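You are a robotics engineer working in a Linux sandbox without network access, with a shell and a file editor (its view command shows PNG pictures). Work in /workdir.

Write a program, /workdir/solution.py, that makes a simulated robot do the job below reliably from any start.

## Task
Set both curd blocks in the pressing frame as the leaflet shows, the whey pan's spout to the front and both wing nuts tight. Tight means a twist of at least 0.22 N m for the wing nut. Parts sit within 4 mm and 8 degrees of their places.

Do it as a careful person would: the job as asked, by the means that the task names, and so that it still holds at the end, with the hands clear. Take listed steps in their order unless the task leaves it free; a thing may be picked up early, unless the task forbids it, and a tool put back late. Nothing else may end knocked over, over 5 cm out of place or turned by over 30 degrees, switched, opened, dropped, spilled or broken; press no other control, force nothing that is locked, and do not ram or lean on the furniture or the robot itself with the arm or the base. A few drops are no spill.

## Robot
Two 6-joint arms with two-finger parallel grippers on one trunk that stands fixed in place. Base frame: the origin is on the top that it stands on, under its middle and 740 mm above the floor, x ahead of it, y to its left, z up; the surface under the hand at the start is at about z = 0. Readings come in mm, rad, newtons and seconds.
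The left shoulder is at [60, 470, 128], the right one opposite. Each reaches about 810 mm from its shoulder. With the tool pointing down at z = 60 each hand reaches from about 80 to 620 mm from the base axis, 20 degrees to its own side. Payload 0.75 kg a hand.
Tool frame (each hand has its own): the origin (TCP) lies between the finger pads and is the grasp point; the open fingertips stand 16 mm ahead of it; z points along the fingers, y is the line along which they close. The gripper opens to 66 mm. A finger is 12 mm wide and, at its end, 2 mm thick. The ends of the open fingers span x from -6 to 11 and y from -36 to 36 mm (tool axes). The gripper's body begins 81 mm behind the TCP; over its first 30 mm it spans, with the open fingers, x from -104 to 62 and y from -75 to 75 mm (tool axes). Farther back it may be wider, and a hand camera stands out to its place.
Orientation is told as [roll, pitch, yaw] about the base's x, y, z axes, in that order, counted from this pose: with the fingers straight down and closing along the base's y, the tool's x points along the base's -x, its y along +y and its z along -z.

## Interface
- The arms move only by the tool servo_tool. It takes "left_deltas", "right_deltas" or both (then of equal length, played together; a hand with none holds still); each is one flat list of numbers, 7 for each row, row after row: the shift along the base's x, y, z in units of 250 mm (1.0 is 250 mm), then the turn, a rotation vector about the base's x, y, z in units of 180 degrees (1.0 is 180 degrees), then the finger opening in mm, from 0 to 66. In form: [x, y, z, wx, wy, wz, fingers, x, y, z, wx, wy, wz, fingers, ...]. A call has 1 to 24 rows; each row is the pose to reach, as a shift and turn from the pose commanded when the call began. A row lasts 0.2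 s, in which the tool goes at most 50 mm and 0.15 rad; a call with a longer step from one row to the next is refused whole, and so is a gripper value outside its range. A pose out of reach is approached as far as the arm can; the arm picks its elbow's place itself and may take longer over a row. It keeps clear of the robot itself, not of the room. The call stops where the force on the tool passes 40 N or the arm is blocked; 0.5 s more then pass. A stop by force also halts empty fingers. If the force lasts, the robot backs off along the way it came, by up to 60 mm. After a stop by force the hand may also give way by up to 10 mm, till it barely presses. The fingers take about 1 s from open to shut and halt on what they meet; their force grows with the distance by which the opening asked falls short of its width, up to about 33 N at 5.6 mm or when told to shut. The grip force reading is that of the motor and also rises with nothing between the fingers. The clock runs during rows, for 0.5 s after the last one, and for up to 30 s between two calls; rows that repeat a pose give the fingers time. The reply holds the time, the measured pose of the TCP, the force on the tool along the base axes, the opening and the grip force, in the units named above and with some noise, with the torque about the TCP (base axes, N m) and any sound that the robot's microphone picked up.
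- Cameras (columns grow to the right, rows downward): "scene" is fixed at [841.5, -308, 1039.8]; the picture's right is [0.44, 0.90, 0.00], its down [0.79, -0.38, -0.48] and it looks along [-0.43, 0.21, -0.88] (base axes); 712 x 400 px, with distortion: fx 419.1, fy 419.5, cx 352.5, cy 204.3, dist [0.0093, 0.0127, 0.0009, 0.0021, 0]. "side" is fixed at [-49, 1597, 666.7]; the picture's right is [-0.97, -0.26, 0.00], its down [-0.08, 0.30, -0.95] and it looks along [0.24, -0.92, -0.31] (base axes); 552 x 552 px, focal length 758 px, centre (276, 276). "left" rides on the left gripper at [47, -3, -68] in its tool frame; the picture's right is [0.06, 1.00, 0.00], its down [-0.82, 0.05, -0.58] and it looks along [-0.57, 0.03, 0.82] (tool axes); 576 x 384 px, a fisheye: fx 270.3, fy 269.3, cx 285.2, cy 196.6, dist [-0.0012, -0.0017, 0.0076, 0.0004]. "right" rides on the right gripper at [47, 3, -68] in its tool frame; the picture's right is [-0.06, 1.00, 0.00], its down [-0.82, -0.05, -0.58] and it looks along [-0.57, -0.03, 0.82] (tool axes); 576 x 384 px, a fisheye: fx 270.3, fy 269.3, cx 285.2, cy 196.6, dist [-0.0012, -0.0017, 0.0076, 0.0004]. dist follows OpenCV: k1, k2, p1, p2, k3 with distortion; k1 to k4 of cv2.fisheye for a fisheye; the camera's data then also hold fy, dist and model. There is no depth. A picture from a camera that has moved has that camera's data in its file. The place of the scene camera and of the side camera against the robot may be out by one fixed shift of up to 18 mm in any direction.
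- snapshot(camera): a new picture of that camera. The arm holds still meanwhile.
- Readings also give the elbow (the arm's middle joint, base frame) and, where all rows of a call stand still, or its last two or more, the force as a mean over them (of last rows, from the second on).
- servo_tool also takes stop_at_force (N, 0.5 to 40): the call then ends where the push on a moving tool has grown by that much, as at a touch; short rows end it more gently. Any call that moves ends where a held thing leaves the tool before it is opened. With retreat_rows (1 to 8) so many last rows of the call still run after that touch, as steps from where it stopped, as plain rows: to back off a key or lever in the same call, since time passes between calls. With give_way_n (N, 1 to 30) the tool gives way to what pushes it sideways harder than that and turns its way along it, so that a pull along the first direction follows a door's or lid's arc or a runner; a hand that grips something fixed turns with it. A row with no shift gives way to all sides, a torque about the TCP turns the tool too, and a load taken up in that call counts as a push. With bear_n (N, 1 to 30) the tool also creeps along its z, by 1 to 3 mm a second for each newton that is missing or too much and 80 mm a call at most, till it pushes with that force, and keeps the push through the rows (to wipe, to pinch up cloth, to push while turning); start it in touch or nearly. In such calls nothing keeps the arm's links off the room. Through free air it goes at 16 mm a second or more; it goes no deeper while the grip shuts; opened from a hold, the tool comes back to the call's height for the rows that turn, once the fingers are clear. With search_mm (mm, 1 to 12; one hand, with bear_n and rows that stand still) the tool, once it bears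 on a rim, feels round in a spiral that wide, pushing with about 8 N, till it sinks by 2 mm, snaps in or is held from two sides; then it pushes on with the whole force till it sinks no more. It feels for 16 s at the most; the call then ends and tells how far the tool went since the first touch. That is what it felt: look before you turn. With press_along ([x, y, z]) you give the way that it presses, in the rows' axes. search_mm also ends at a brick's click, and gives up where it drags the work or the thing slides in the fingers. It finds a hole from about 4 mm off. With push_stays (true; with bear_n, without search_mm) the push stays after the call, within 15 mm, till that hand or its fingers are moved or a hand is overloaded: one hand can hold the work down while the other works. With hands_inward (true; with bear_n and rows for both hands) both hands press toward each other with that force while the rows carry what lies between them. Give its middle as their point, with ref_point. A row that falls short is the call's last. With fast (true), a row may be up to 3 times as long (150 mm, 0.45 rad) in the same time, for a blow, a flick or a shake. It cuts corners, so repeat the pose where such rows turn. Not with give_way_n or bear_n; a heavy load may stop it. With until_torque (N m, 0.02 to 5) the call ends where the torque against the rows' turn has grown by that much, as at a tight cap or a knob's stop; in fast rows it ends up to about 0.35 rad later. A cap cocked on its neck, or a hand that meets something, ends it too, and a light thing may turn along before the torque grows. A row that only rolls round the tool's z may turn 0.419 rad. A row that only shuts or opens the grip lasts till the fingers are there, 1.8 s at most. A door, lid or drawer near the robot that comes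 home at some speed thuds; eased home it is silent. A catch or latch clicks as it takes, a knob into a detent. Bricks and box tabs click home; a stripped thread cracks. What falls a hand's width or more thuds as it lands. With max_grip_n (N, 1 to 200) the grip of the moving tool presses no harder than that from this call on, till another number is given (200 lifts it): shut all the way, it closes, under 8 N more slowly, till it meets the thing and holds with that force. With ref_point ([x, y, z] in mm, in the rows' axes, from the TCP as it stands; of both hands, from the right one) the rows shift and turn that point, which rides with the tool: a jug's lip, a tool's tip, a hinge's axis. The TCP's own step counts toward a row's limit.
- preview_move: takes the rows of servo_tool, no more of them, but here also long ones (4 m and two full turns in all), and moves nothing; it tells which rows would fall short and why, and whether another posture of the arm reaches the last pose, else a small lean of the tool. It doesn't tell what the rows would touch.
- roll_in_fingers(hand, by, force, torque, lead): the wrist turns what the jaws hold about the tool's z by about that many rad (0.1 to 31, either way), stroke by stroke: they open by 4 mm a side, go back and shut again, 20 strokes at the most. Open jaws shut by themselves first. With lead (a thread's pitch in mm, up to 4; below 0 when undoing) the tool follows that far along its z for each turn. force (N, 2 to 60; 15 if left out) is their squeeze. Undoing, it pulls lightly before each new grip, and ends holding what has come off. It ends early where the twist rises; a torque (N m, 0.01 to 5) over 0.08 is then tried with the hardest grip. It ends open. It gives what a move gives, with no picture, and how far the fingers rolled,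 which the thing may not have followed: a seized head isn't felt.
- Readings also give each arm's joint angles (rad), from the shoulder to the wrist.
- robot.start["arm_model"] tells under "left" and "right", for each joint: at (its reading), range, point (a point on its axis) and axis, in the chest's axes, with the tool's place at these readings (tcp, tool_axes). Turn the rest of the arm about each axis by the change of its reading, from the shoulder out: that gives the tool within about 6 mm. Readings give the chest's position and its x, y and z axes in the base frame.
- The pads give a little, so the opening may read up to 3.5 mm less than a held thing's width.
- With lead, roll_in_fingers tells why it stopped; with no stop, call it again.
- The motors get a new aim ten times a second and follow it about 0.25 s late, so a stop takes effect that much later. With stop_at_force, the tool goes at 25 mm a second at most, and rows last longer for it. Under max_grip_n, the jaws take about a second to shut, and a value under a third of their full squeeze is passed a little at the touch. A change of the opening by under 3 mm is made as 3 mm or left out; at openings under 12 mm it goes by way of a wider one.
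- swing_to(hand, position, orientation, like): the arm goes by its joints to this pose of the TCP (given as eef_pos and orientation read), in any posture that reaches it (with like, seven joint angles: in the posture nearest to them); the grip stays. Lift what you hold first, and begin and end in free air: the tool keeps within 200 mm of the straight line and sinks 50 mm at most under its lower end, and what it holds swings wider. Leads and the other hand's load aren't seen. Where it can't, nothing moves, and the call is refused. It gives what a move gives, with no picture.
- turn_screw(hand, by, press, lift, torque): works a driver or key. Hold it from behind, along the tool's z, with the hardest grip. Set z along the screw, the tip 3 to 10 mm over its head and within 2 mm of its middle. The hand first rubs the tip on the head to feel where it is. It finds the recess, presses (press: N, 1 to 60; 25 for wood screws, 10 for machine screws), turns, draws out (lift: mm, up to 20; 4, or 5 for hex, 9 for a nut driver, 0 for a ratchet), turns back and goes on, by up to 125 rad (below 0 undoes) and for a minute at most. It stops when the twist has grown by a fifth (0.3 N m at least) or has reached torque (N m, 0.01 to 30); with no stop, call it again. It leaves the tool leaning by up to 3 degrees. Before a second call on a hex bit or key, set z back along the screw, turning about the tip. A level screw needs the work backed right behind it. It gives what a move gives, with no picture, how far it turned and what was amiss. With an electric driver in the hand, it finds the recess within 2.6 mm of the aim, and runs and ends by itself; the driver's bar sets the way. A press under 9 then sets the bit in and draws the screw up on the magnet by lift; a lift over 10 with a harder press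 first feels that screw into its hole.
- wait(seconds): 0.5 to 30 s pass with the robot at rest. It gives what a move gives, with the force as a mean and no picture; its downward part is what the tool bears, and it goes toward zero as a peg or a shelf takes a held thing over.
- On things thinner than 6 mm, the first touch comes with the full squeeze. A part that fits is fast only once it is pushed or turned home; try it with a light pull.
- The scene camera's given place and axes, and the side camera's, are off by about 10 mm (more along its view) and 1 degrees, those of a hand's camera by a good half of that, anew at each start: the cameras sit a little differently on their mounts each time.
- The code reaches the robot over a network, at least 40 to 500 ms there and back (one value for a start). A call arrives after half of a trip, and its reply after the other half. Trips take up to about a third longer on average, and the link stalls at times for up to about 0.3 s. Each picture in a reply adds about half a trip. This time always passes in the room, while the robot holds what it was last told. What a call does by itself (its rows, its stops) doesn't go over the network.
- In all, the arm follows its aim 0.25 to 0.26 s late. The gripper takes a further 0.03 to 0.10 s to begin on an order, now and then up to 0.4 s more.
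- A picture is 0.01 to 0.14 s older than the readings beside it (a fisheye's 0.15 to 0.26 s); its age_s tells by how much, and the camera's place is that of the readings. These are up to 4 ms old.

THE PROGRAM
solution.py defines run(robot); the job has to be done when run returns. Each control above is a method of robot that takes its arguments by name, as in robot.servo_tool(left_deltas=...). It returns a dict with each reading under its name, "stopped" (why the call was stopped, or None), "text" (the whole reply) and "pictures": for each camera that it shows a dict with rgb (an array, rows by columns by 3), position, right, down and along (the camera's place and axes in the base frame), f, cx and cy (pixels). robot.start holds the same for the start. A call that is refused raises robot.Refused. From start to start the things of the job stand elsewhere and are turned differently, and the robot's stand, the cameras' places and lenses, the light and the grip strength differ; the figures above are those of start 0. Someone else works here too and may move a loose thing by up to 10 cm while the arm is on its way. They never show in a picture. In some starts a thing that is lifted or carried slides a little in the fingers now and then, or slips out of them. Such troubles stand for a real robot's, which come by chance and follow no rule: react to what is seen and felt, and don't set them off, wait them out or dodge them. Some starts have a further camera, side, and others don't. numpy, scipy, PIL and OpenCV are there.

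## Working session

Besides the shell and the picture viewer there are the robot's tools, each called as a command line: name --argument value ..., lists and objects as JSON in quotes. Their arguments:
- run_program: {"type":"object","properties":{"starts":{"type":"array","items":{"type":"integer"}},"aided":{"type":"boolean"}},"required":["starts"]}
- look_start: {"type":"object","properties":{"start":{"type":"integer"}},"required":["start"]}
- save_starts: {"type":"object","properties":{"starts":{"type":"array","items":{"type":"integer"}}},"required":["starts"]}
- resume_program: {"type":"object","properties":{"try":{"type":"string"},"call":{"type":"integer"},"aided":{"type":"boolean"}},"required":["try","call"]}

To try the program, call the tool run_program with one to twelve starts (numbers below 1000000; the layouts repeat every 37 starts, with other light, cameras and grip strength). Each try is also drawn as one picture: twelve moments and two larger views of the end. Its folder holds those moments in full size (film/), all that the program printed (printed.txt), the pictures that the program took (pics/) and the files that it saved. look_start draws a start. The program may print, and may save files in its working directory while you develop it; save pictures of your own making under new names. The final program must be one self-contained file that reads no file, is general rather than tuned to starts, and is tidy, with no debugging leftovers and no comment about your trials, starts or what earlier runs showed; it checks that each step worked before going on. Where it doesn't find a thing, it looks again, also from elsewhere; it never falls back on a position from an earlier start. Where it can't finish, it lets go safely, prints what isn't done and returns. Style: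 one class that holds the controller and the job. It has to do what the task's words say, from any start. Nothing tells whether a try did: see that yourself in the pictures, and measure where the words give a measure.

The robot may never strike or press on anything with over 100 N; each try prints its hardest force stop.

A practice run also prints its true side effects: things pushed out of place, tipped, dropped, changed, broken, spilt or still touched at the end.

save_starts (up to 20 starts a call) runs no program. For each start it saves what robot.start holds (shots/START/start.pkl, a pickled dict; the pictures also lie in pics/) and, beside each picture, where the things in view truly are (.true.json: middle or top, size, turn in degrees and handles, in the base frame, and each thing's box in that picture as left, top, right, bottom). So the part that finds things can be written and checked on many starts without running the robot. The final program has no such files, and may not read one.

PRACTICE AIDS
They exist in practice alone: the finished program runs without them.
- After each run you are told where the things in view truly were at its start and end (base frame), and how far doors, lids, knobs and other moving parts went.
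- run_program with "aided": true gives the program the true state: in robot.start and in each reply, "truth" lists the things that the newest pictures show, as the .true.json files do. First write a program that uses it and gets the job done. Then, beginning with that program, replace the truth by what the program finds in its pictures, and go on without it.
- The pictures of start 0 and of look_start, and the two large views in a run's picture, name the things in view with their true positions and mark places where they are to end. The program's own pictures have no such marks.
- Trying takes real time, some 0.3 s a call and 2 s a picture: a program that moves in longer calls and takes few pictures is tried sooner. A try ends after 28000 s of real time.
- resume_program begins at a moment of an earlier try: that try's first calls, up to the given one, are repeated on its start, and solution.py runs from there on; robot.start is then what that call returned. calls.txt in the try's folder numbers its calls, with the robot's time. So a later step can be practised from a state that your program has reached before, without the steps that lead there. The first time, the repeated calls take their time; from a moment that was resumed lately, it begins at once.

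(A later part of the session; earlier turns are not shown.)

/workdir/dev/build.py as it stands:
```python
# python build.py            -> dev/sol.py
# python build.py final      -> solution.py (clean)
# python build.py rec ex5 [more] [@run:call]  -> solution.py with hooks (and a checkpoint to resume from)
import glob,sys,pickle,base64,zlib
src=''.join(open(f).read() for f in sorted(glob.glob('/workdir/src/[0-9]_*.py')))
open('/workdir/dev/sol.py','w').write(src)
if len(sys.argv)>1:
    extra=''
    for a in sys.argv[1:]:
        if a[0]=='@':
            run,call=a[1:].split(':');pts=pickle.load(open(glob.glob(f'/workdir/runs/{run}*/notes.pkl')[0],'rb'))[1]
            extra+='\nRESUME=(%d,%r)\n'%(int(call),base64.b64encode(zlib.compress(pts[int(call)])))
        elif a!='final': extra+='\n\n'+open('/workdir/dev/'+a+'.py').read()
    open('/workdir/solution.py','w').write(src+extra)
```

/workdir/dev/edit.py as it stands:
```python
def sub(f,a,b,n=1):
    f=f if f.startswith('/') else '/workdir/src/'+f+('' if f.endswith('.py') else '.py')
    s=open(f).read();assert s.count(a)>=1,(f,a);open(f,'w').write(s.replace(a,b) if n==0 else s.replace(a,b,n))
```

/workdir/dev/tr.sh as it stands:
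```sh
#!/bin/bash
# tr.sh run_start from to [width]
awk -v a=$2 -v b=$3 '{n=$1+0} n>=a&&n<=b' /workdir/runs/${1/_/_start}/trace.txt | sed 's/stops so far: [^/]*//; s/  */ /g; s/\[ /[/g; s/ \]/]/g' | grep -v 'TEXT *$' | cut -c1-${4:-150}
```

```bash
cd /workdir/dev; ./tr.sh 053_6 316 450 150 | grep "TAKE\|failed\|LOST\|refound" | head -12; python - <<'EOF'
from edit import sub
sub('3_sight','OFF_CENTRE = 1.2','OFF_CENTRE = 0.9')
EOF
python build.py final; cd ..; cp solution.py tmp/final_v10.py; rm -rf tmp/src_v10; cp -r src tmp/src_v10; diff tmp/final_v9.py solution.py; awk 'length>100' solution.py | wc -l
```

```text
318 TAKE mould right tilt 117 cost 0.9 relay lean 180 to 90 [140.7 -30.3 65.9]
340 TAKE mould right tilt 45 cost 0.7 relay lean 89 to 0 [178.8 25.7 27.3]
361 TAKE mould right tilt 16 cost 0.3 lean 0 to 0 [200.2 -60.1 0.3]
382 TAKE mould right tilt 36 cost 1.6 relay lean 90 to 0 [180.6 -364. 29.5]
403 TAKE mould right tilt 8 cost 0.1 lean 0 to 0 [199.3 -59.9 0.2]
425 TAKE curd right tilt 16 cost 1.6 lean 0 to 0 [460.4 -251.6 0.]
445 TAKE curd right tilt 0 cost 1.0 lean 0 to 0 [459.8 -345.9 -0.]
656c656
< OFF_CENTRE = 1.2
---
> OFF_CENTRE = 0.9
1676c1676,1678
<             if self.support(shot, thing) < least and (near or outline and outline.share > 0.5):
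---
>             if self.support(shot, thing) >= least:
>                 thing.trust = max(thing.trust, 1)
>             elif near or outline and outline.share > 0.5:
0
```

run_program --starts '[113,114,115,116,117,118,119,120,121,122,125,126]'

```text
start 113: the program ran to its end; ended at 1282 s after 759 calls; force stops 0; side effects: none; picture: runs/054_start113/film.png
truly, at the start (base frame, mm): whey pan middle [293.0, 230.0, 9.0], turned -90.0 degrees; mould guide middle [493.0, 210.0, 15.0], turned -89.0 degrees; baby mould middle [419.0, -386.0, 33.0], turned 77.0 degrees; curd block middle [314.0, -284.0, 23.0], turned -94.0 degrees; mould follower middle [196.0, -30.0, 18.0], turned 157.0 degrees; press spring middle [295.0, -194.0, 20.0], turned 129.0 degrees; spring pad middle [193.0, 325.0, 9.0], turned -119.0 degrees; baby mould middle [500.0, -477.0, 33.0], turned 152.0 degrees; curd block middle [438.0, -295.0, 23.0], turned -100.0 degrees; mould follower middle [405.0, -567.0, 18.0], turned -85.0 degrees; press spring middle [205.0, -434.0, 20.0], turned 109.0 degrees; spring pad middle [275.0, 4.0, 9.0], turned 85.0 degrees; pressing bar middle [481.0, 386.0, 9.0], turned -170.0 degrees; wing nut middle [171.0, -199.0, 13.0], turned -108.0 degrees; wing nut middle [237.0, -271.0, 13.0], turned -43.0 degrees; leaflet middle [630.0, -119.0, 133.0], turned -80.0 degrees
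truly, at the end (base frame, mm): whey pan middle [353.0, -40.0, 29.0], turned -90.0 degrees; mould guide middle [370.0, -40.0, 39.0], turned 91.0 degrees; baby mould middle [371.0, -87.0, 57.0], turned 104.0 degrees; curd block middle [370.0, 6.0, 51.0], turned -64.0 degrees; mould follower middle [371.0, 8.0, 92.0], turned 140.0 degrees; press spring middle [370.0, 10.0, 106.0], turned 114.0 degrees; spring pad middle [369.0, -87.0, 127.0], turned 60.0 degrees; baby mould middle [370.0, 8.0, 57.0], turned -149.0 degrees; curd block middle [371.0, -89.0, 51.0], turned -70.0 degrees; mould follower middle [369.0, -88.0, 92.0], turned -11.0 degrees; press spring middle [369.0, -87.0, 106.0], turned -161.0 degrees; spring pad middle [370.0, 10.0, 127.0], turned 56.0 degrees; pressing bar middle [371.0, -39.0, 146.0], turned 90.0 degrees; wing nut middle [370.0, -148.0, 167.0], turned 10.0 degrees; wing nut middle [370.0, 68.0, 167.0], turned 91.0 degrees

start 114: the program ran to its end; ended at 1553 s after 593 calls; force stops 0; side effects: none; picture: runs/054_start114/film.png
truly, at the start (base frame, mm): whey pan middle [296.0, 330.0, 9.0], turned -88.0 degrees; mould guide middle [420.0, 353.0, 15.0], turned -96.0 degrees; baby mould middle [577.0, -303.0, 33.0], turned -125.0 degrees; curd block middle [534.0, -45.0, 23.0], turned -97.0 degrees; mould follower middle [143.0, 17.0, 18.0], turned 113.0 degrees; press spring middle [292.0, -40.0, 20.0], turned -175.0 degrees; spring pad middle [67.0, 299.0, 9.0], turned -68.0 degrees; baby mould middle [343.0, -185.0, 33.0], turned 179.0 degrees; curd block middle [449.0, -275.0, 23.0], turned -110.0 degrees; mould follower middle [173.0, -307.0, 18.0], turned 145.0 degrees; press spring middle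 [381.0, -384.0, 20.0], turned 165.0 degrees; spring pad middle [355.0, 585.0, 9.0], turned -72.0 degrees; pressing bar middle [527.0, 242.0, 9.0], turned -99.0 degrees; wing nut middle [204.0, -138.0, 13.0], turned -117.0 degrees; wing nut middle [269.0, -171.0, 13.0], turned -114.0 degrees
truly, at the end (base frame, mm): whey pan middle [354.0, 61.0, 29.0], turned -90.0 degrees; mould guide middle [371.0, 61.0, 39.0], turned -89.0 degrees; baby mould middle [369.0, 109.0, 57.0], turned -108.0 degrees; curd block middle [368.0, 12.0, 100.0], turned -167.0 degrees; mould follower middle [143.0, 17.0, 18.0], turned 113.0 degrees; press spring middle [227.0, -31.0, 20.0], turned 61.0 degrees; spring pad middle [67.0, 299.0, 9.0], turned -68.0 degrees; baby mould middle [373.0, 12.0, 57.0], turned -56.0 degrees; curd block middle [368.0, 110.0, 51.0], turned -34.0 degrees; mould follower middle [173.0, -307.0, 18.0], turned 145.0 degrees; press spring middle [381.0, -384.0, 20.0], turned 165.0 degrees; spring pad middle [355.0, 585.0, 9.0], turned -72.0 degrees; pressing bar middle [527.0, 242.0, 9.0], turned -99.0 degrees; wing nut middle [204.0, -138.0, 13.0], turned -117.0 degrees; wing nut middle [269.0, -171.0, 13.0], turned -114.0 degrees
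Not done, as the curd does not go into its seat. Not in place: bar, curd, follower, follower, spring, spring, pad, pad, nut, nut. Wing nuts not tight: 2.

start 115: the program ran to its end; ended at 1558 s after 702 calls; force stops 0; side effects: none; picture: runs/054_start115/film.png
truly, at the start (base frame, mm): whey pan middle [242.0, 311.0, 9.0], turned -84.0 degrees; mould guide middle [439.0, 277.0, 15.0], turned -84.0 degrees; baby mould middle [682.0, -295.0, 33.0], turned 126.0 degrees; curd block middle [330.0, -164.0, 23.0], turned -58.0 degrees; mould follower middle [250.0, 136.0, 18.0], turned -56.0 degrees; press spring middle [574.0, -245.0, 20.0], turned -11.0 degrees; spring pad middle [261.0, 526.0, 9.0], turned -131.0 degrees; baby mould middle [200.0, -387.0, 33.0], turned -57.0 degrees; curd block middle [421.0, -223.0, 23.0], turned 107.0 degrees; mould follower middle [368.0, -379.0, 18.0], turned -77.0 degrees; press spring middle [223.0, 28.0, 20.0], turned -8.0 degrees; spring pad middle [357.0, 410.0, 9.0], turned 27.0 degrees; pressing bar middle [580.0, 425.0, 9.0], turned -64.0 degrees; wing nut middle [210.0, -124.0, 13.0], turned -62.0 degrees; wing nut middle [222.0, -208.0, 13.0], turned -123.0 degrees; leaflet middle [651.0, 51.0, 133.0], turned -86.0 degrees
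truly, at the end (base frame, mm): whey pan middle [354.0, 60.0, 29.0], turned -90.0 degrees; mould guide middle [370.0, 60.0, 39.0], turned -90.0 degrees; baby mould middle [370.0, 108.0, 57.0], turned 170.0 degrees; curd block middle [370.0, 11.0, 51.0], turned -43.0 degrees; mould follower middle [370.0, 107.0, 92.0], turned -40.0 degrees; press spring middle [369.0, 13.0, 106.0], turned -12.0 degrees; spring pad middle [370.0, 107.0, 127.0], turned 169.0 degrees; baby mould middle [370.0, 12.0, 57.0], turned 77.0 degrees; curd block middle [370.0, 109.0, 51.0], turned -176.0 degrees; mould follower middle [370.0, 12.0, 92.0], turned 163.0 degrees; press spring middle [370.0, 107.0, 106.0], turned 7.0 degrees; spring pad middle [369.0, 14.0, 127.0], turned -3.0 degrees; pressing bar middle [370.0, 60.0, 146.0], turned -90.0 degrees; wing nut middle [370.0, 168.0, 167.0], turned 100.0 degrees; wing nut middle [370.0, -48.0, 167.0], turned -146.0 degrees

start 116: the program ran to its end; ended at 1312 s after 701 calls; force stops 0; side effects: none; picture: runs/054_start116/film.png
truly, at the start (base frame, mm): whey pan middle [327.0, 351.0, 9.0], turned -95.0 degrees; mould guide middle [196.0, 129.0, 15.0], turned 158.0 degrees; baby mould middle [454.0, -424.0, 33.0], turned -2.0 degrees; curd block middle [362.0, -148.0, 23.0], turned -106.0 degrees; mould follower middle [467.0, -141.0, 18.0], turned -72.0 degrees; press spring middle [280.0, -236.0, 20.0], turned 17.0 degrees; spring pad middle [165.0, 367.0, 9.0], turned -180.0 degrees; baby mould middle [127.0, -346.0, 33.0], turned 64.0 degrees; curd block middle [377.0, -268.0, 23.0], turned -65.0 degrees; mould follower middle [653.0, -245.0, 18.0], turned 99.0 degrees; press spring middle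 [670.0, -167.0, 20.0], turned -133.0 degrees; spring pad middle [305.0, 522.0, 9.0], turned -135.0 degrees; pressing bar middle [508.0, 296.0, 9.0], turned -103.0 degrees; wing nut middle [231.0, -35.0, 13.0], turned 131.0 degrees; wing nut middle [277.0, -140.0, 13.0], turned 82.0 degrees; leaflet middle [676.0, 81.0, 133.0], turned -90.0 degrees
truly, at the end (base frame, mm): whey pan middle [353.0, 60.0, 29.0], turned -90.0 degrees; mould guide middle [370.0, 60.0, 39.0], turned -90.0 degrees; baby mould middle [370.0, 108.0, 57.0], turned -4.0 degrees; curd block middle [371.0, 13.0, 51.0], turned -88.0 degrees; mould follower middle [370.0, 12.0, 92.0], turned -179.0 degrees; press spring middle [370.0, 11.0, 106.0], turned -118.0 degrees; spring pad middle [371.0, 11.0, 127.0], turned 30.0 degrees; baby mould middle [370.0, 12.0, 57.0], turned 170.0 degrees; curd block middle [369.0, 109.0, 51.0], turned 8.0 degrees; mould follower middle [370.0, 107.0, 92.0], turned 130.0 degrees; press spring middle [370.0, 108.0, 106.0], turned -118.0 degrees; spring pad middle [370.0, 108.0, 127.0], turned 165.0 degrees; pressing bar middle [369.0, 60.0, 146.0], turned -90.0 degrees; wing nut middle [370.0, 168.0, 167.0], turned -80.0 degrees; wing nut middle [370.0, -48.0, 167.0], turned 152.0 degrees

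start 117: the program ran to its end; ended at 1470 s after 769 calls; force stops 0; side effects: none; picture: runs/054_start117/film.png
truly, at the start (base frame, mm): whey pan middle [263.0, 233.0, 9.0], turned -103.0 degrees; mould guide middle [492.0, -102.0, 15.0], turned 63.0 degrees; baby mould middle [343.0, -263.0, 33.0], turned 11.0 degrees; curd block middle [452.0, -251.0, 23.0], turned -64.0 degrees; mould follower middle [560.0, -339.0, 18.0], turned 105.0 degrees; press spring middle [223.0, -127.0, 20.0], turned 146.0 degrees; spring pad middle [264.0, 79.0, 9.0], turned 82.0 degrees; baby mould middle [428.0, -447.0, 33.0], turned -87.0 degrees; curd block middle [451.0, -346.0, 23.0], turned 161.0 degrees; mould follower middle [245.0, -432.0, 18.0], turned -161.0 degrees; press spring middle [669.0, -325.0, 20.0], turned 118.0 degrees; spring pad middle [530.0, 241.0, 9.0], turned 95.0 degrees; pressing bar middle [361.0, 435.0, 9.0], turned -1.0 degrees; wing nut middle [161.0, -134.0, 13.0], turned -128.0 degrees; wing nut middle [143.0, -302.0, 13.0], turned -70.0 degrees
truly, at the end (base frame, mm): whey pan middle [353.0, -40.0, 29.0], turned -90.0 degrees; mould guide middle [370.0, -39.0, 39.0], turned 89.0 degrees; baby mould middle [369.0, -86.0, 57.0], turned 27.0 degrees; curd block middle [369.0, 7.0, 51.0], turned -44.0 degrees; mould follower middle [370.0, 10.0, 92.0], turned 150.0 degrees; press spring middle [370.0, 10.0, 106.0], turned 142.0 degrees; spring pad middle [370.0, 9.0, 127.0], turned 81.0 degrees; baby mould middle [370.0, 8.0, 57.0], turned -30.0 degrees; curd block middle [368.0, -86.0, 51.0], turned -168.0 degrees; mould follower middle [369.0, -85.0, 92.0], turned -131.0 degrees; press spring middle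 [368.0, -85.0, 106.0], turned 89.0 degrees; spring pad middle [368.0, -85.0, 127.0], turned 97.0 degrees; pressing bar middle [370.0, -40.0, 146.0], turned 90.0 degrees; wing nut middle [370.0, -148.0, 167.0], turned 8.0 degrees; wing nut middle [370.0, 68.0, 167.0], turned 92.0 degrees

start 118: the program ran to its end; ended at 1238 s after 709 calls; force stops 0; side effects: none; picture: runs/054_start118/film.png
truly, at the start (base frame, mm): whey pan middle [165.0, 218.0, 9.0], turned -108.0 degrees; mould guide middle [480.0, 265.0, 15.0], turned -83.0 degrees; baby mould middle [473.0, -523.0, 33.0], turned -3.0 degrees; curd block middle [460.0, -246.0, 23.0], turned 106.0 degrees; mould follower middle [127.0, -21.0, 18.0], turned 119.0 degrees; press spring middle [270.0, -450.0, 20.0], turned 77.0 degrees; spring pad middle [365.0, 310.0, 9.0], turned 26.0 degrees; baby mould middle [491.0, -433.0, 33.0], turned -25.0 degrees; curd block middle [518.0, -342.0, 23.0], turned 168.0 degrees; mould follower middle [280.0, -234.0, 18.0], turned -3.0 degrees; press spring middle [465.0, -180.0, 20.0], turned 35.0 degrees; spring pad middle [407.0, 409.0, 9.0], turned -32.0 degrees; pressing bar middle [471.0, 23.0, 9.0], turned -87.0 degrees; wing nut middle [192.0, -228.0, 13.0], turned -87.0 degrees; wing nut middle [259.0, -388.0, 13.0], turned -82.0 degrees
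truly, at the end (base frame, mm): whey pan middle [352.0, -40.0, 29.0], turned -90.0 degrees; mould guide middle [370.0, -39.0, 39.0], turned 90.0 degrees; baby mould middle [370.0, 9.0, 57.0], turned 57.0 degrees; curd block middle [372.0, 9.0, 51.0], turned 136.0 degrees; mould follower middle [370.0, -88.0, 92.0], turned 58.0 degrees; press spring middle [370.0, 10.0, 106.0], turned 91.0 degrees; spring pad middle [370.0, 10.0, 127.0], turned 21.0 degrees; baby mould middle [370.0, -88.0, 57.0], turned -12.0 degrees; curd block middle [371.0, -89.0, 51.0], turned -156.0 degrees; mould follower middle [371.0, 9.0, 92.0], turned 11.0 degrees; press spring middle [370.0, -89.0, 106.0], turned 63.0 degrees; spring pad middle [370.0, -89.0, 127.0], turned 102.0 degrees; pressing bar middle [370.0, -39.0, 146.0], turned -90.0 degrees; wing nut middle [370.0, -148.0, 167.0], turned 9.0 degrees; wing nut middle [370.0, 68.0, 167.0], turned 91.0 degrees

start 119: the program ran to its end; ended at 1579 s after 800 calls; force stops 1, the hardest at 40 N; side effects: none; picture: runs/054_start119/film.png
truly, at the start (base frame, mm): whey pan middle [212.0, 287.0, 9.0], turned -52.0 degrees; mould guide middle [420.0, 349.0, 15.0], turned -97.0 degrees; baby mould middle [468.0, 6.0, 33.0], turned -178.0 degrees; curd block middle [427.0, -181.0, 23.0], turned -62.0 degrees; mould follower middle [163.0, -102.0, 18.0], turned -3.0 degrees; press spring middle [116.0, -326.0, 20.0], turned 48.0 degrees; spring pad middle [200.0, 451.0, 9.0], turned -32.0 degrees; baby mould middle [372.0, -374.0, 33.0], turned 115.0 degrees; curd block middle [419.0, -282.0, 23.0], turned 93.0 degrees; mould follower middle [663.0, -254.0, 18.0], turned 36.0 degrees; press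 spring middle [277.0, -67.0, 20.0], turned -154.0 degrees; spring pad middle [392.0, 532.0, 9.0], turned -75.0 degrees; pressing bar middle [540.0, 337.0, 9.0], turned 90.0 degrees; wing nut middle [326.0, -173.0, 13.0], turned 150.0 degrees; wing nut middle [356.0, -256.0, 13.0], turned -81.0 degrees
truly, at the end (base frame, mm): whey pan middle [353.0, 59.0, 29.0], turned -90.0 degrees; mould guide middle [370.0, 60.0, 39.0], turned -90.0 degrees; baby mould middle [370.0, 107.0, 57.0], turned -88.0 degrees; curd block middle [370.0, 13.0, 51.0], turned -32.0 degrees; mould follower middle [370.0, 108.0, 92.0], turned 116.0 degrees; press spring middle [370.0, 12.0, 106.0], turned -125.0 degrees; spring pad middle [371.0, 12.0, 127.0], turned 43.0 degrees; baby mould middle [370.0, 12.0, 57.0], turned -94.0 degrees; curd block middle [370.0, 109.0, 51.0], turned 169.0 degrees; mould follower middle [370.0, 13.0, 92.0], turned 19.0 degrees; press spring middle [370.0, 107.0, 106.0], turned -168.0 degrees; spring pad middle [371.0, 108.0, 127.0], turned -135.0 degrees; pressing bar middle [370.0, 61.0, 146.0], turned 90.0 degrees; wing nut middle [370.0, -48.0, 167.0], turned 39.0 degrees; wing nut middle [370.0, 168.0, 167.0], turned -96.0 degrees

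start 120: the program ran to its end; ended at 1197 s after 655 calls; force stops 0; side effects: none; picture: runs/054_start120/film.png
truly, at the start (base frame, mm): whey pan middle [152.0, 153.0, 9.0], turned -117.0 degrees; mould guide middle [321.0, 204.0, 15.0], turned -91.0 degrees; baby mould middle [176.0, -183.0, 33.0], turned -48.0 degrees; curd block middle [352.0, -296.0, 23.0], turned -122.0 degrees; mould follower middle [80.0, -313.0, 18.0], turned -13.0 degrees; press spring middle [240.0, -453.0, 20.0], turned -78.0 degrees; spring pad middle [151.0, 376.0, 9.0], turned -97.0 degrees; baby mould middle [388.0, -83.0, 33.0], turned -146.0 degrees; curd block middle [339.0, -378.0, 23.0], turned -92.0 degrees; mould follower middle [384.0, -487.0, 18.0], turned -53.0 degrees; press spring middle [440.0, -345.0, 20.0], turned -135.0 degrees; spring pad middle [475.0, 156.0, 9.0], turned -172.0 degrees; pressing bar middle [411.0, 137.0, 9.0], turned -89.0 degrees; wing nut middle [175.0, -327.0, 13.0], turned -117.0 degrees; wing nut middle [276.0, -346.0, 13.0], turned 112.0 degrees; leaflet middle [584.0, -90.0, 133.0], turned -90.0 degrees
truly, at the end (base frame, mm): whey pan middle [253.0, -89.0, 29.0], turned -90.0 degrees; mould guide middle [270.0, -90.0, 39.0], turned 90.0 degrees; baby mould middle [270.0, -138.0, 57.0], turned -37.0 degrees; curd block middle [269.0, -139.0, 51.0], turned -91.0 degrees; mould follower middle [270.0, -41.0, 92.0], turned -44.0 degrees; press spring middle [271.0, -41.0, 106.0], turned -15.0 degrees; spring pad middle [270.0, -138.0, 127.0], turned 67.0 degrees; baby mould middle [270.0, -42.0, 57.0], turned -144.0 degrees; curd block middle [270.0, -43.0, 51.0], turned -41.0 degrees; mould follower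 middle [270.0, -137.0, 92.0], turned 8.0 degrees; press spring middle [271.0, -137.0, 106.0], turned -87.0 degrees; spring pad middle [270.0, -41.0, 127.0], turned 158.0 degrees; pressing bar middle [270.0, -90.0, 146.0], turned 90.0 degrees; wing nut middle [270.0, 18.0, 167.0], turned 166.0 degrees; wing nut middle [270.0, -198.0, 167.0], turned 17.0 degrees

start 121: the program ran to its end; ended at 1249 s after 696 calls; force stops 0; side effects: none; picture: runs/054_start121/film.png
truly, at the start (base frame, mm): whey pan middle [283.0, 262.0, 9.0], turned -88.0 degrees; mould guide middle [419.0, 198.0, 15.0], turned -79.0 degrees; baby mould middle [482.0, -236.0, 33.0], turned -17.0 degrees; curd block middle [479.0, -146.0, 23.0], turned 0.0 degrees; mould follower middle [467.0, -31.0, 18.0], turned 7.0 degrees; press spring middle [246.0, -204.0, 20.0], turned -1.0 degrees; spring pad middle [441.0, 345.0, 9.0], turned 135.0 degrees; baby mould middle [588.0, -362.0, 33.0], turned 24.0 degrees; curd block middle [449.0, -395.0, 23.0], turned -107.0 degrees; mould follower middle [129.0, -78.0, 18.0], turned -69.0 degrees; press spring middle [186.0, -490.0, 20.0], turned -56.0 degrees; spring pad middle [99.0, 272.0, 9.0], turned -103.0 degrees; pressing bar middle [534.0, 243.0, 9.0], turned 95.0 degrees; wing nut middle [379.0, -238.0, 13.0], turned -125.0 degrees; wing nut middle [160.0, -227.0, 13.0], turned -61.0 degrees
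truly, at the end (base frame, mm): whey pan middle [354.0, -40.0, 29.0], turned -90.0 degrees; mould guide middle [370.0, -40.0, 39.0], turned 90.0 degrees; baby mould middle [370.0, -87.0, 57.0], turned 15.0 degrees; curd block middle [369.0, -87.0, 51.0], turned 4.0 degrees; mould follower middle [370.0, -88.0, 92.0], turned -98.0 degrees; press spring middle [370.0, 8.0, 106.0], turned -1.0 degrees; spring pad middle [369.0, 9.0, 127.0], turned 120.0 degrees; baby mould middle [370.0, 8.0, 57.0], turned 70.0 degrees; curd block middle [369.0, 8.0, 51.0], turned -64.0 degrees; mould follower middle [370.0, 9.0, 92.0], turned -99.0 degrees; press spring middle [369.0, -87.0, 106.0], turned 96.0 degrees; spring pad middle [368.0, -87.0, 127.0], turned 108.0 degrees; pressing bar middle [371.0, -40.0, 146.0], turned 90.0 degrees; wing nut middle [370.0, 68.0, 167.0], turned 92.0 degrees; wing nut middle [370.0, -148.0, 167.0], turned 9.0 degrees

start 122: the program ran to its end; ended at 1214 s after 687 calls; force stops 0; side effects: none; picture: runs/054_start122/film.png
truly, at the start (base frame, mm): whey pan middle [235.0, 253.0, 9.0], turned -88.0 degrees; mould guide middle [374.0, 296.0, 15.0], turned -91.0 degrees; baby mould middle [445.0, 20.0, 33.0], turned -172.0 degrees; curd block middle [419.0, -232.0, 23.0], turned -79.0 degrees; mould follower middle [448.0, -112.0, 18.0], turned -103.0 degrees; press spring middle [363.0, -468.0, 20.0], turned 160.0 degrees; spring pad middle [263.0, 387.0, 9.0], turned -97.0 degrees; baby mould middle [423.0, -311.0, 33.0], turned 0.0 degrees; curd block middle [310.0, -337.0, 23.0], turned -58.0 degrees; mould follower middle [126.0, -341.0, 18.0], turned 158.0 degrees; press spring middle [474.0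, -377.0, 20.0], turned 46.0 degrees; spring pad middle [228.0, -21.0, 9.0], turned -179.0 degrees; pressing bar middle [454.0, 285.0, 9.0], turned -91.0 degrees; wing nut middle [176.0, -90.0, 13.0], turned -111.0 degrees; wing nut middle [112.0, -240.0, 13.0], turned -77.0 degrees; leaflet middle [620.0, -54.0, 133.0], turned -90.0 degrees
truly, at the end (base frame, mm): whey pan middle [304.0, 9.0, 29.0], turned -90.0 degrees; mould guide middle [320.0, 10.0, 39.0], turned -90.0 degrees; baby mould middle [320.0, -38.0, 57.0], turned 174.0 degrees; curd block middle [320.0, -36.0, 51.0], turned -45.0 degrees; mould follower middle [320.0, 57.0, 92.0], turned -87.0 degrees; press spring middle [319.0, 57.0, 106.0], turned -169.0 degrees; spring pad middle [319.0, 58.0, 127.0], turned -128.0 degrees; baby mould middle [320.0, 58.0, 57.0], turned 46.0 degrees; curd block middle [319.0, 58.0, 51.0], turned -26.0 degrees; mould follower middle [320.0, -38.0, 92.0], turned -126.0 degrees; press spring middle [321.0, -39.0, 106.0], turned -96.0 degrees; spring pad middle [320.0, -40.0, 127.0], turned -133.0 degrees; pressing bar middle [320.0, 10.0, 146.0], turned -90.0 degrees; wing nut middle [320.0, 118.0, 167.0], turned -89.0 degrees; wing nut middle [320.0, -98.0, 167.0], turned 19.0 degrees

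start 125: the program ran to its end; ended at 1404 s after 761 calls; force stops 0; side effects: none; picture: runs/054_start125/film.png
truly, at the start (base frame, mm): whey pan middle [254.0, 132.0, 9.0], turned -114.0 degrees; mould guide middle [413.0, 384.0, 15.0], turned -106.0 degrees; baby mould middle [260.0, -160.0, 33.0], turned 11.0 degrees; curd block middle [323.0, -275.0, 23.0], turned -120.0 degrees; mould follower middle [367.0, -466.0, 18.0], turned -122.0 degrees; press spring middle [219.0, -413.0, 20.0], turned -83.0 degrees; spring pad middle [138.0, 345.0, 9.0], turned 40.0 degrees; baby mould middle [489.0, -131.0, 33.0], turned -100.0 degrees; curd block middle [421.0, -290.0, 23.0], turned -97.0 degrees; mould follower middle [43.0, -244.0, 18.0], turned 64.0 degrees; press spring middle [288.0, -427.0, 20.0], turned -134.0 degrees; spring pad middle [597.0, 152.0, 9.0], turned 109.0 degrees; pressing bar middle [534.0, 176.0, 9.0], turned -90.0 degrees; wing nut middle [169.0, -173.0, 13.0], turned -125.0 degrees; wing nut middle [305.0, -352.0, 13.0], turned -70.0 degrees; leaflet middle [677.0, -99.0, 133.0], turned -92.0 degrees
truly, at the end (base frame, mm): whey pan middle [352.0, -41.0, 29.0], turned -90.0 degrees; mould guide middle [370.0, -40.0, 39.0], turned 90.0 degrees; baby mould middle [370.0, -88.0, 57.0], turned -5.0 degrees; curd block middle [369.0, -89.0, 51.0], turned -98.0 degrees; mould follower middle [371.0, -87.0, 92.0], turned -77.0 degrees; press spring middle [371.0, -86.0, 106.0], turned -54.0 degrees; spring pad middle [370.0, 9.0, 127.0], turned -170.0 degrees; baby mould middle [370.0, 8.0, 57.0], turned -69.0 degrees; curd block middle [369.0, 7.0, 51.0], turned -67.0 degrees; mould follower middle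 [371.0, 8.0, 92.0], turned 34.0 degrees; press spring middle [371.0, 9.0, 106.0], turned -88.0 degrees; spring pad middle [372.0, -87.0, 127.0], turned 79.0 degrees; pressing bar middle [370.0, -40.0, 146.0], turned -90.0 degrees; wing nut middle [370.0, -148.0, 167.0], turned 9.0 degrees; wing nut middle [370.0, 68.0, 167.0], turned 91.0 degrees

start 126: the program ran to its end; ended at 1392 s after 787 calls; force stops 0; side effects: none; picture: runs/054_start126/film.png
truly, at the start (base frame, mm): whey pan middle [223.0, 217.0, 9.0], turned -95.0 degrees; mould guide middle [408.0, 348.0, 15.0], turned -103.0 degrees; baby mould middle [558.0, -265.0, 33.0], turned 170.0 degrees; curd block middle [480.0, -153.0, 23.0], turned 133.0 degrees; mould follower middle [465.0, -40.0, 18.0], turned -156.0 degrees; press spring middle [140.0, -310.0, 20.0], turned 44.0 degrees; spring pad middle [251.0, 481.0, 9.0], turned -119.0 degrees; baby mould middle [232.0, -355.0, 33.0], turned -169.0 degrees; curd block middle [405.0, -256.0, 23.0], turned -124.0 degrees; mould follower middle [129.0, -10.0, 18.0], turned -164.0 degrees; press spring middle [286.0, 32.0, 20.0], turned 12.0 degrees; spring pad middle [590.0, 356.0, 9.0], turned -81.0 degrees; pressing bar middle [512.0, 220.0, 9.0], turned -93.0 degrees; wing nut middle [243.0, -165.0, 13.0], turned -91.0 degrees; wing nut middle [347.0, -170.0, 13.0], turned -84.0 degrees
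truly, at the end (base frame, mm): whey pan middle [354.0, 60.0, 29.0], turned -90.0 degrees; mould guide middle [370.0, 60.0, 39.0], turned -90.0 degrees; baby mould middle [370.0, 107.0, 57.0], turned -114.0 degrees; curd block middle [369.0, 108.0, 51.0], turned -153.0 degrees; mould follower middle [370.0, 12.0, 92.0], turned 99.0 degrees; press spring middle [370.0, 12.0, 106.0], turned -123.0 degrees; spring pad middle [370.0, 109.0, 127.0], turned -135.0 degrees; baby mould middle [370.0, 12.0, 57.0], turned -49.0 degrees; curd block middle [369.0, 12.0, 51.0], turned -90.0 degrees; mould follower middle [371.0, 107.0, 92.0], turned -150.0 degrees; press spring middle [371.0, 108.0, 106.0], turned 145.0 degrees; spring pad middle [369.0, 12.0, 127.0], turned -111.0 degrees; pressing bar middle [371.0, 60.0, 146.0], turned 90.0 degrees; wing nut middle [370.0, -48.0, 167.0], turned -22.0 degrees; wing nut middle [370.0, 168.0, 167.0], turned 99.0 degrees
```

```bash
cd /workdir/runs/054_start114; ls pics | wc -l; ls pics | head -5; awk '{print $4}' calls.txt | sort | uniq -c; grep -n "swing_to" calls.txt | head -20; cat /workdir/dev/sheet.py /workdir/dev/tile.py
```

```text
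482
000_left.json
000_left.png
000_right.json
000_right.png
000_scene.json
    354 servo_tool
    237 snapshot
      2 swing_to
1:1 0.8 s swing_to
4:4 4.6 s swing_to
import pickle,numpy as np,cv2,json,sys
def load(i): return pickle.load(open(f'/workdir/shots/{i}/start.pkl','rb'))
for k in range(0,37,9):
    ims=[]
    for i in range(k,k+9):
        if i<37:
            im=load(i)['pictures']['scene']['rgb'].copy()
            im=cv2.resize(im,(640,360),interpolation=cv2.INTER_AREA)
            cv2.putText(im,str(i),(5,25),0,0.9,(255,255,0),2)
        else: im=np.zeros((360,640,3),np.uint8)
        ims.append(im)
    cv2.imwrite(f'/workdir/tmp/sheet{k}.png',np.vstack([np.hstack(ims[r*3:r*3+3]) for r in range(3)])[:,:,::-1])
for i in range(37):
    s=load(i)
    print(i,{c:(p['rgb'].shape[:2],round(p['f'])) for c,p in s['pictures'].items()},s['pictures']['scene']['position'],s['left_eef_pos'],s['right_eef_pos'],s['arm_model']['left']['point'][1],s['chest position'])
import cv2,glob,numpy as np,sys
# tile.py out cols scale flip files...
out,cols,sc,flip=sys.argv[1],int(sys.argv[2]),float(sys.argv[3]),int(sys.argv[4]); fs=sys.argv[5:]
ims=[]
for f in fs:
    im=cv2.imread(f)
    if flip: im=im[::-1,::-1]
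    im=cv2.resize(im,None,fx=sc,fy=sc,interpolation=cv2.INTER_CUBIC if sc>1 else cv2.INTER_AREA)
    if ims and im.shape!=ims[0].shape: im=cv2.resize(im,ims[0].shape[1::-1])
    cv2.putText(im,f.split('/')[-1][:-4],(3,14),0,0.5,(0,255,255),1); ims.append(im)
while len(ims)%cols: ims.append(ims[0]*0)
cv2.imwrite(out,np.vstack([np.hstack(ims[r:r+cols]) for r in range(0,len(ims),cols)]))
```

View /workdir/runs/054_start114/film.png

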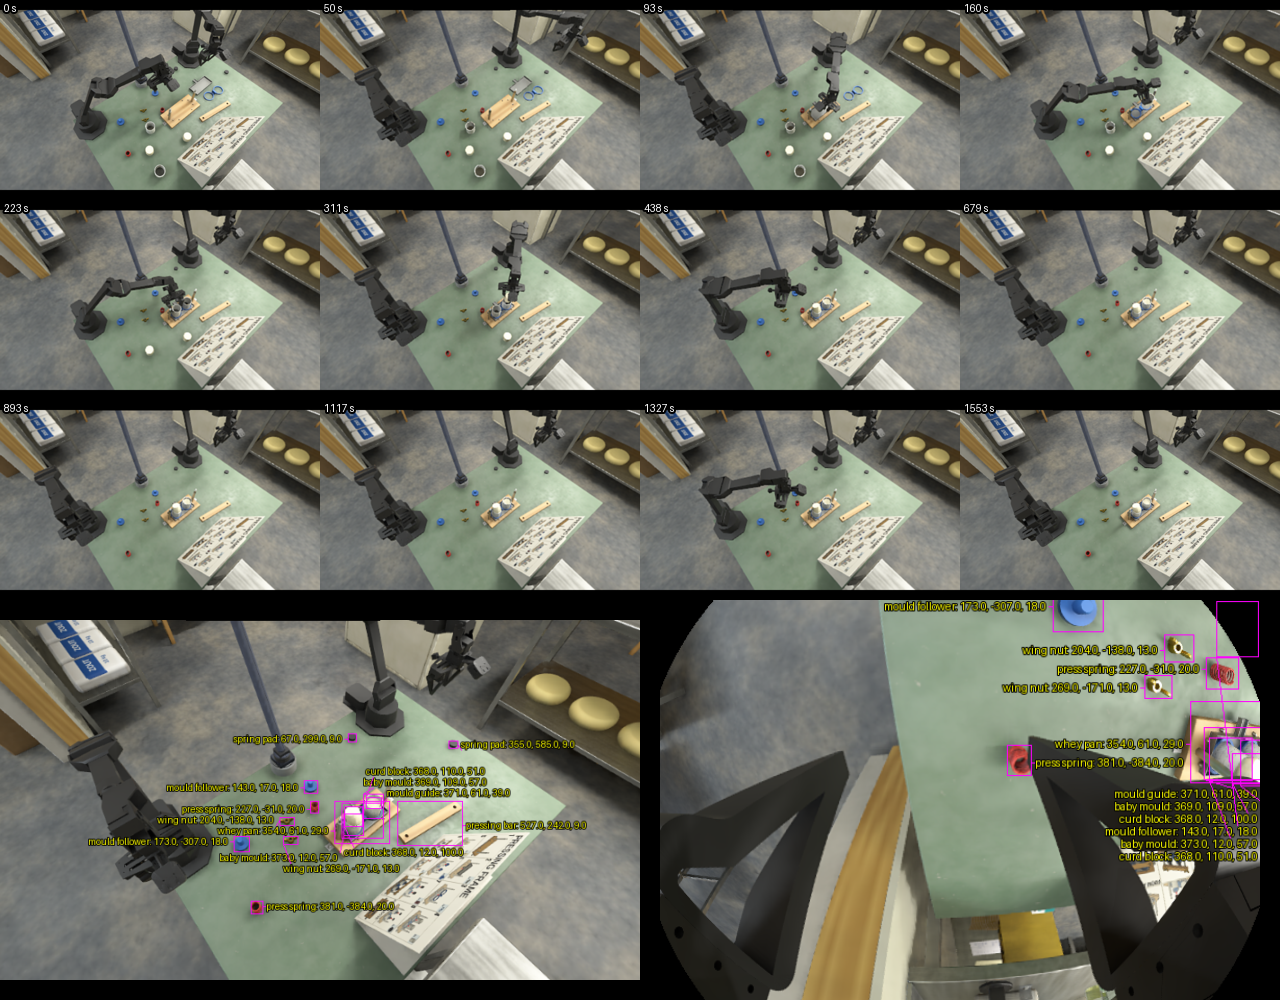

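```bash
cd /workdir; ls; ls src; wc -l src/*.py solution.py; cmp solution.py tmp/final_v10.py && echo same; ls runs/054_start114 | head; wc -l runs/054_start114/calls.txt; cat runs/054_start114/printed.txt | head -50
```

```text
dev
pics
runs
shots
solution.py
src
start0
tmp
1_helpers.py
2_models.py
3_sight.py
4_motion.py
5_plan.py
6_skills.py
7_nuts.py
8_job.py
9_run.py
   257 src/1_helpers.py
   374 src/2_models.py
   594 src/3_sight.py
   129 src/4_motion.py
   242 src/5_plan.py
   358 src/6_skills.py
    77 src/7_nuts.py
   157 src/8_job.py
     4 src/9_run.py
  2192 solution.py
  4384 total
same
calls.txt
film
film.png
pics
printed.txt
solution.py
593 runs/054_start114/calls.txt
Not done, as the curd does not go into its seat. Not in place: bar, curd, follower, follower, spring, spring, pad, pad, nut, nut. Wing nuts not tight: 2.
```

```bash
cd /workdir; cat dev/tile.py; sed -n 1,30p runs/054_start114/calls.txt; ls runs/054_start114/pics | head -20
```

```text
import cv2,glob,numpy as np,sys
# tile.py out cols scale flip files...
out,cols,sc,flip=sys.argv[1],int(sys.argv[2]),float(sys.argv[3]),int(sys.argv[4]); fs=sys.argv[5:]
ims=[]
for f in fs:
    im=cv2.imread(f)
    if flip: im=im[::-1,::-1]
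    im=cv2.resize(im,None,fx=sc,fy=sc,interpolation=cv2.INTER_CUBIC if sc>1 else cv2.INTER_AREA)
    if ims and im.shape!=ims[0].shape: im=cv2.resize(im,ims[0].shape[1::-1])
    cv2.putText(im,f.split('/')[-1][:-4],(3,14),0,0.5,(0,255,255),1); ims.append(im)
while len(ims)%cols: ims.append(ims[0]*0)
cv2.imwrite(out,np.vstack([np.hstack(ims[r:r+cols]) for r in range(0,len(ims),cols)]))
1 0.8 s swing_to
2 3.5 s servo_tool
3 3.5 s snapshot
4 4.6 s swing_to
5 8.0 s servo_tool
6 8.1 s snapshot
7 10.8 s servo_tool
8 12.4 s servo_tool
9 12.5 s snapshot
10 17.7 s servo_tool
11 17.8 s snapshot
12 22.2 s servo_tool
13 22.3 s snapshot
14 26.6 s servo_tool
15 26.8 s snapshot
16 30.3 s servo_tool
17 30.4 s snapshot
18 34.8 s servo_tool
19 38.4 s servo_tool
20 38.5 s snapshot
21 42.2 s servo_tool
22 42.3 s snapshot
23 46.0 s servo_tool
24 46.2 s snapshot
25 49.6 s servo_tool
26 49.7 s snapshot
27 52.9 s servo_tool
28 53.0 s snapshot
29 57.2 s servo_tool
30 57.4 s snapshot
000_left.json
000_left.png
000_right.json
000_right.png
000_scene.json
000_scene.png
000_side.json
000_side.png
003_left.json
003_left.png
007_right.json
007_right.png
010_right.json
010_right.png
013_right.json
013_right.png
015_right.json
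015_right.png
018_right.json
018_right.png
```

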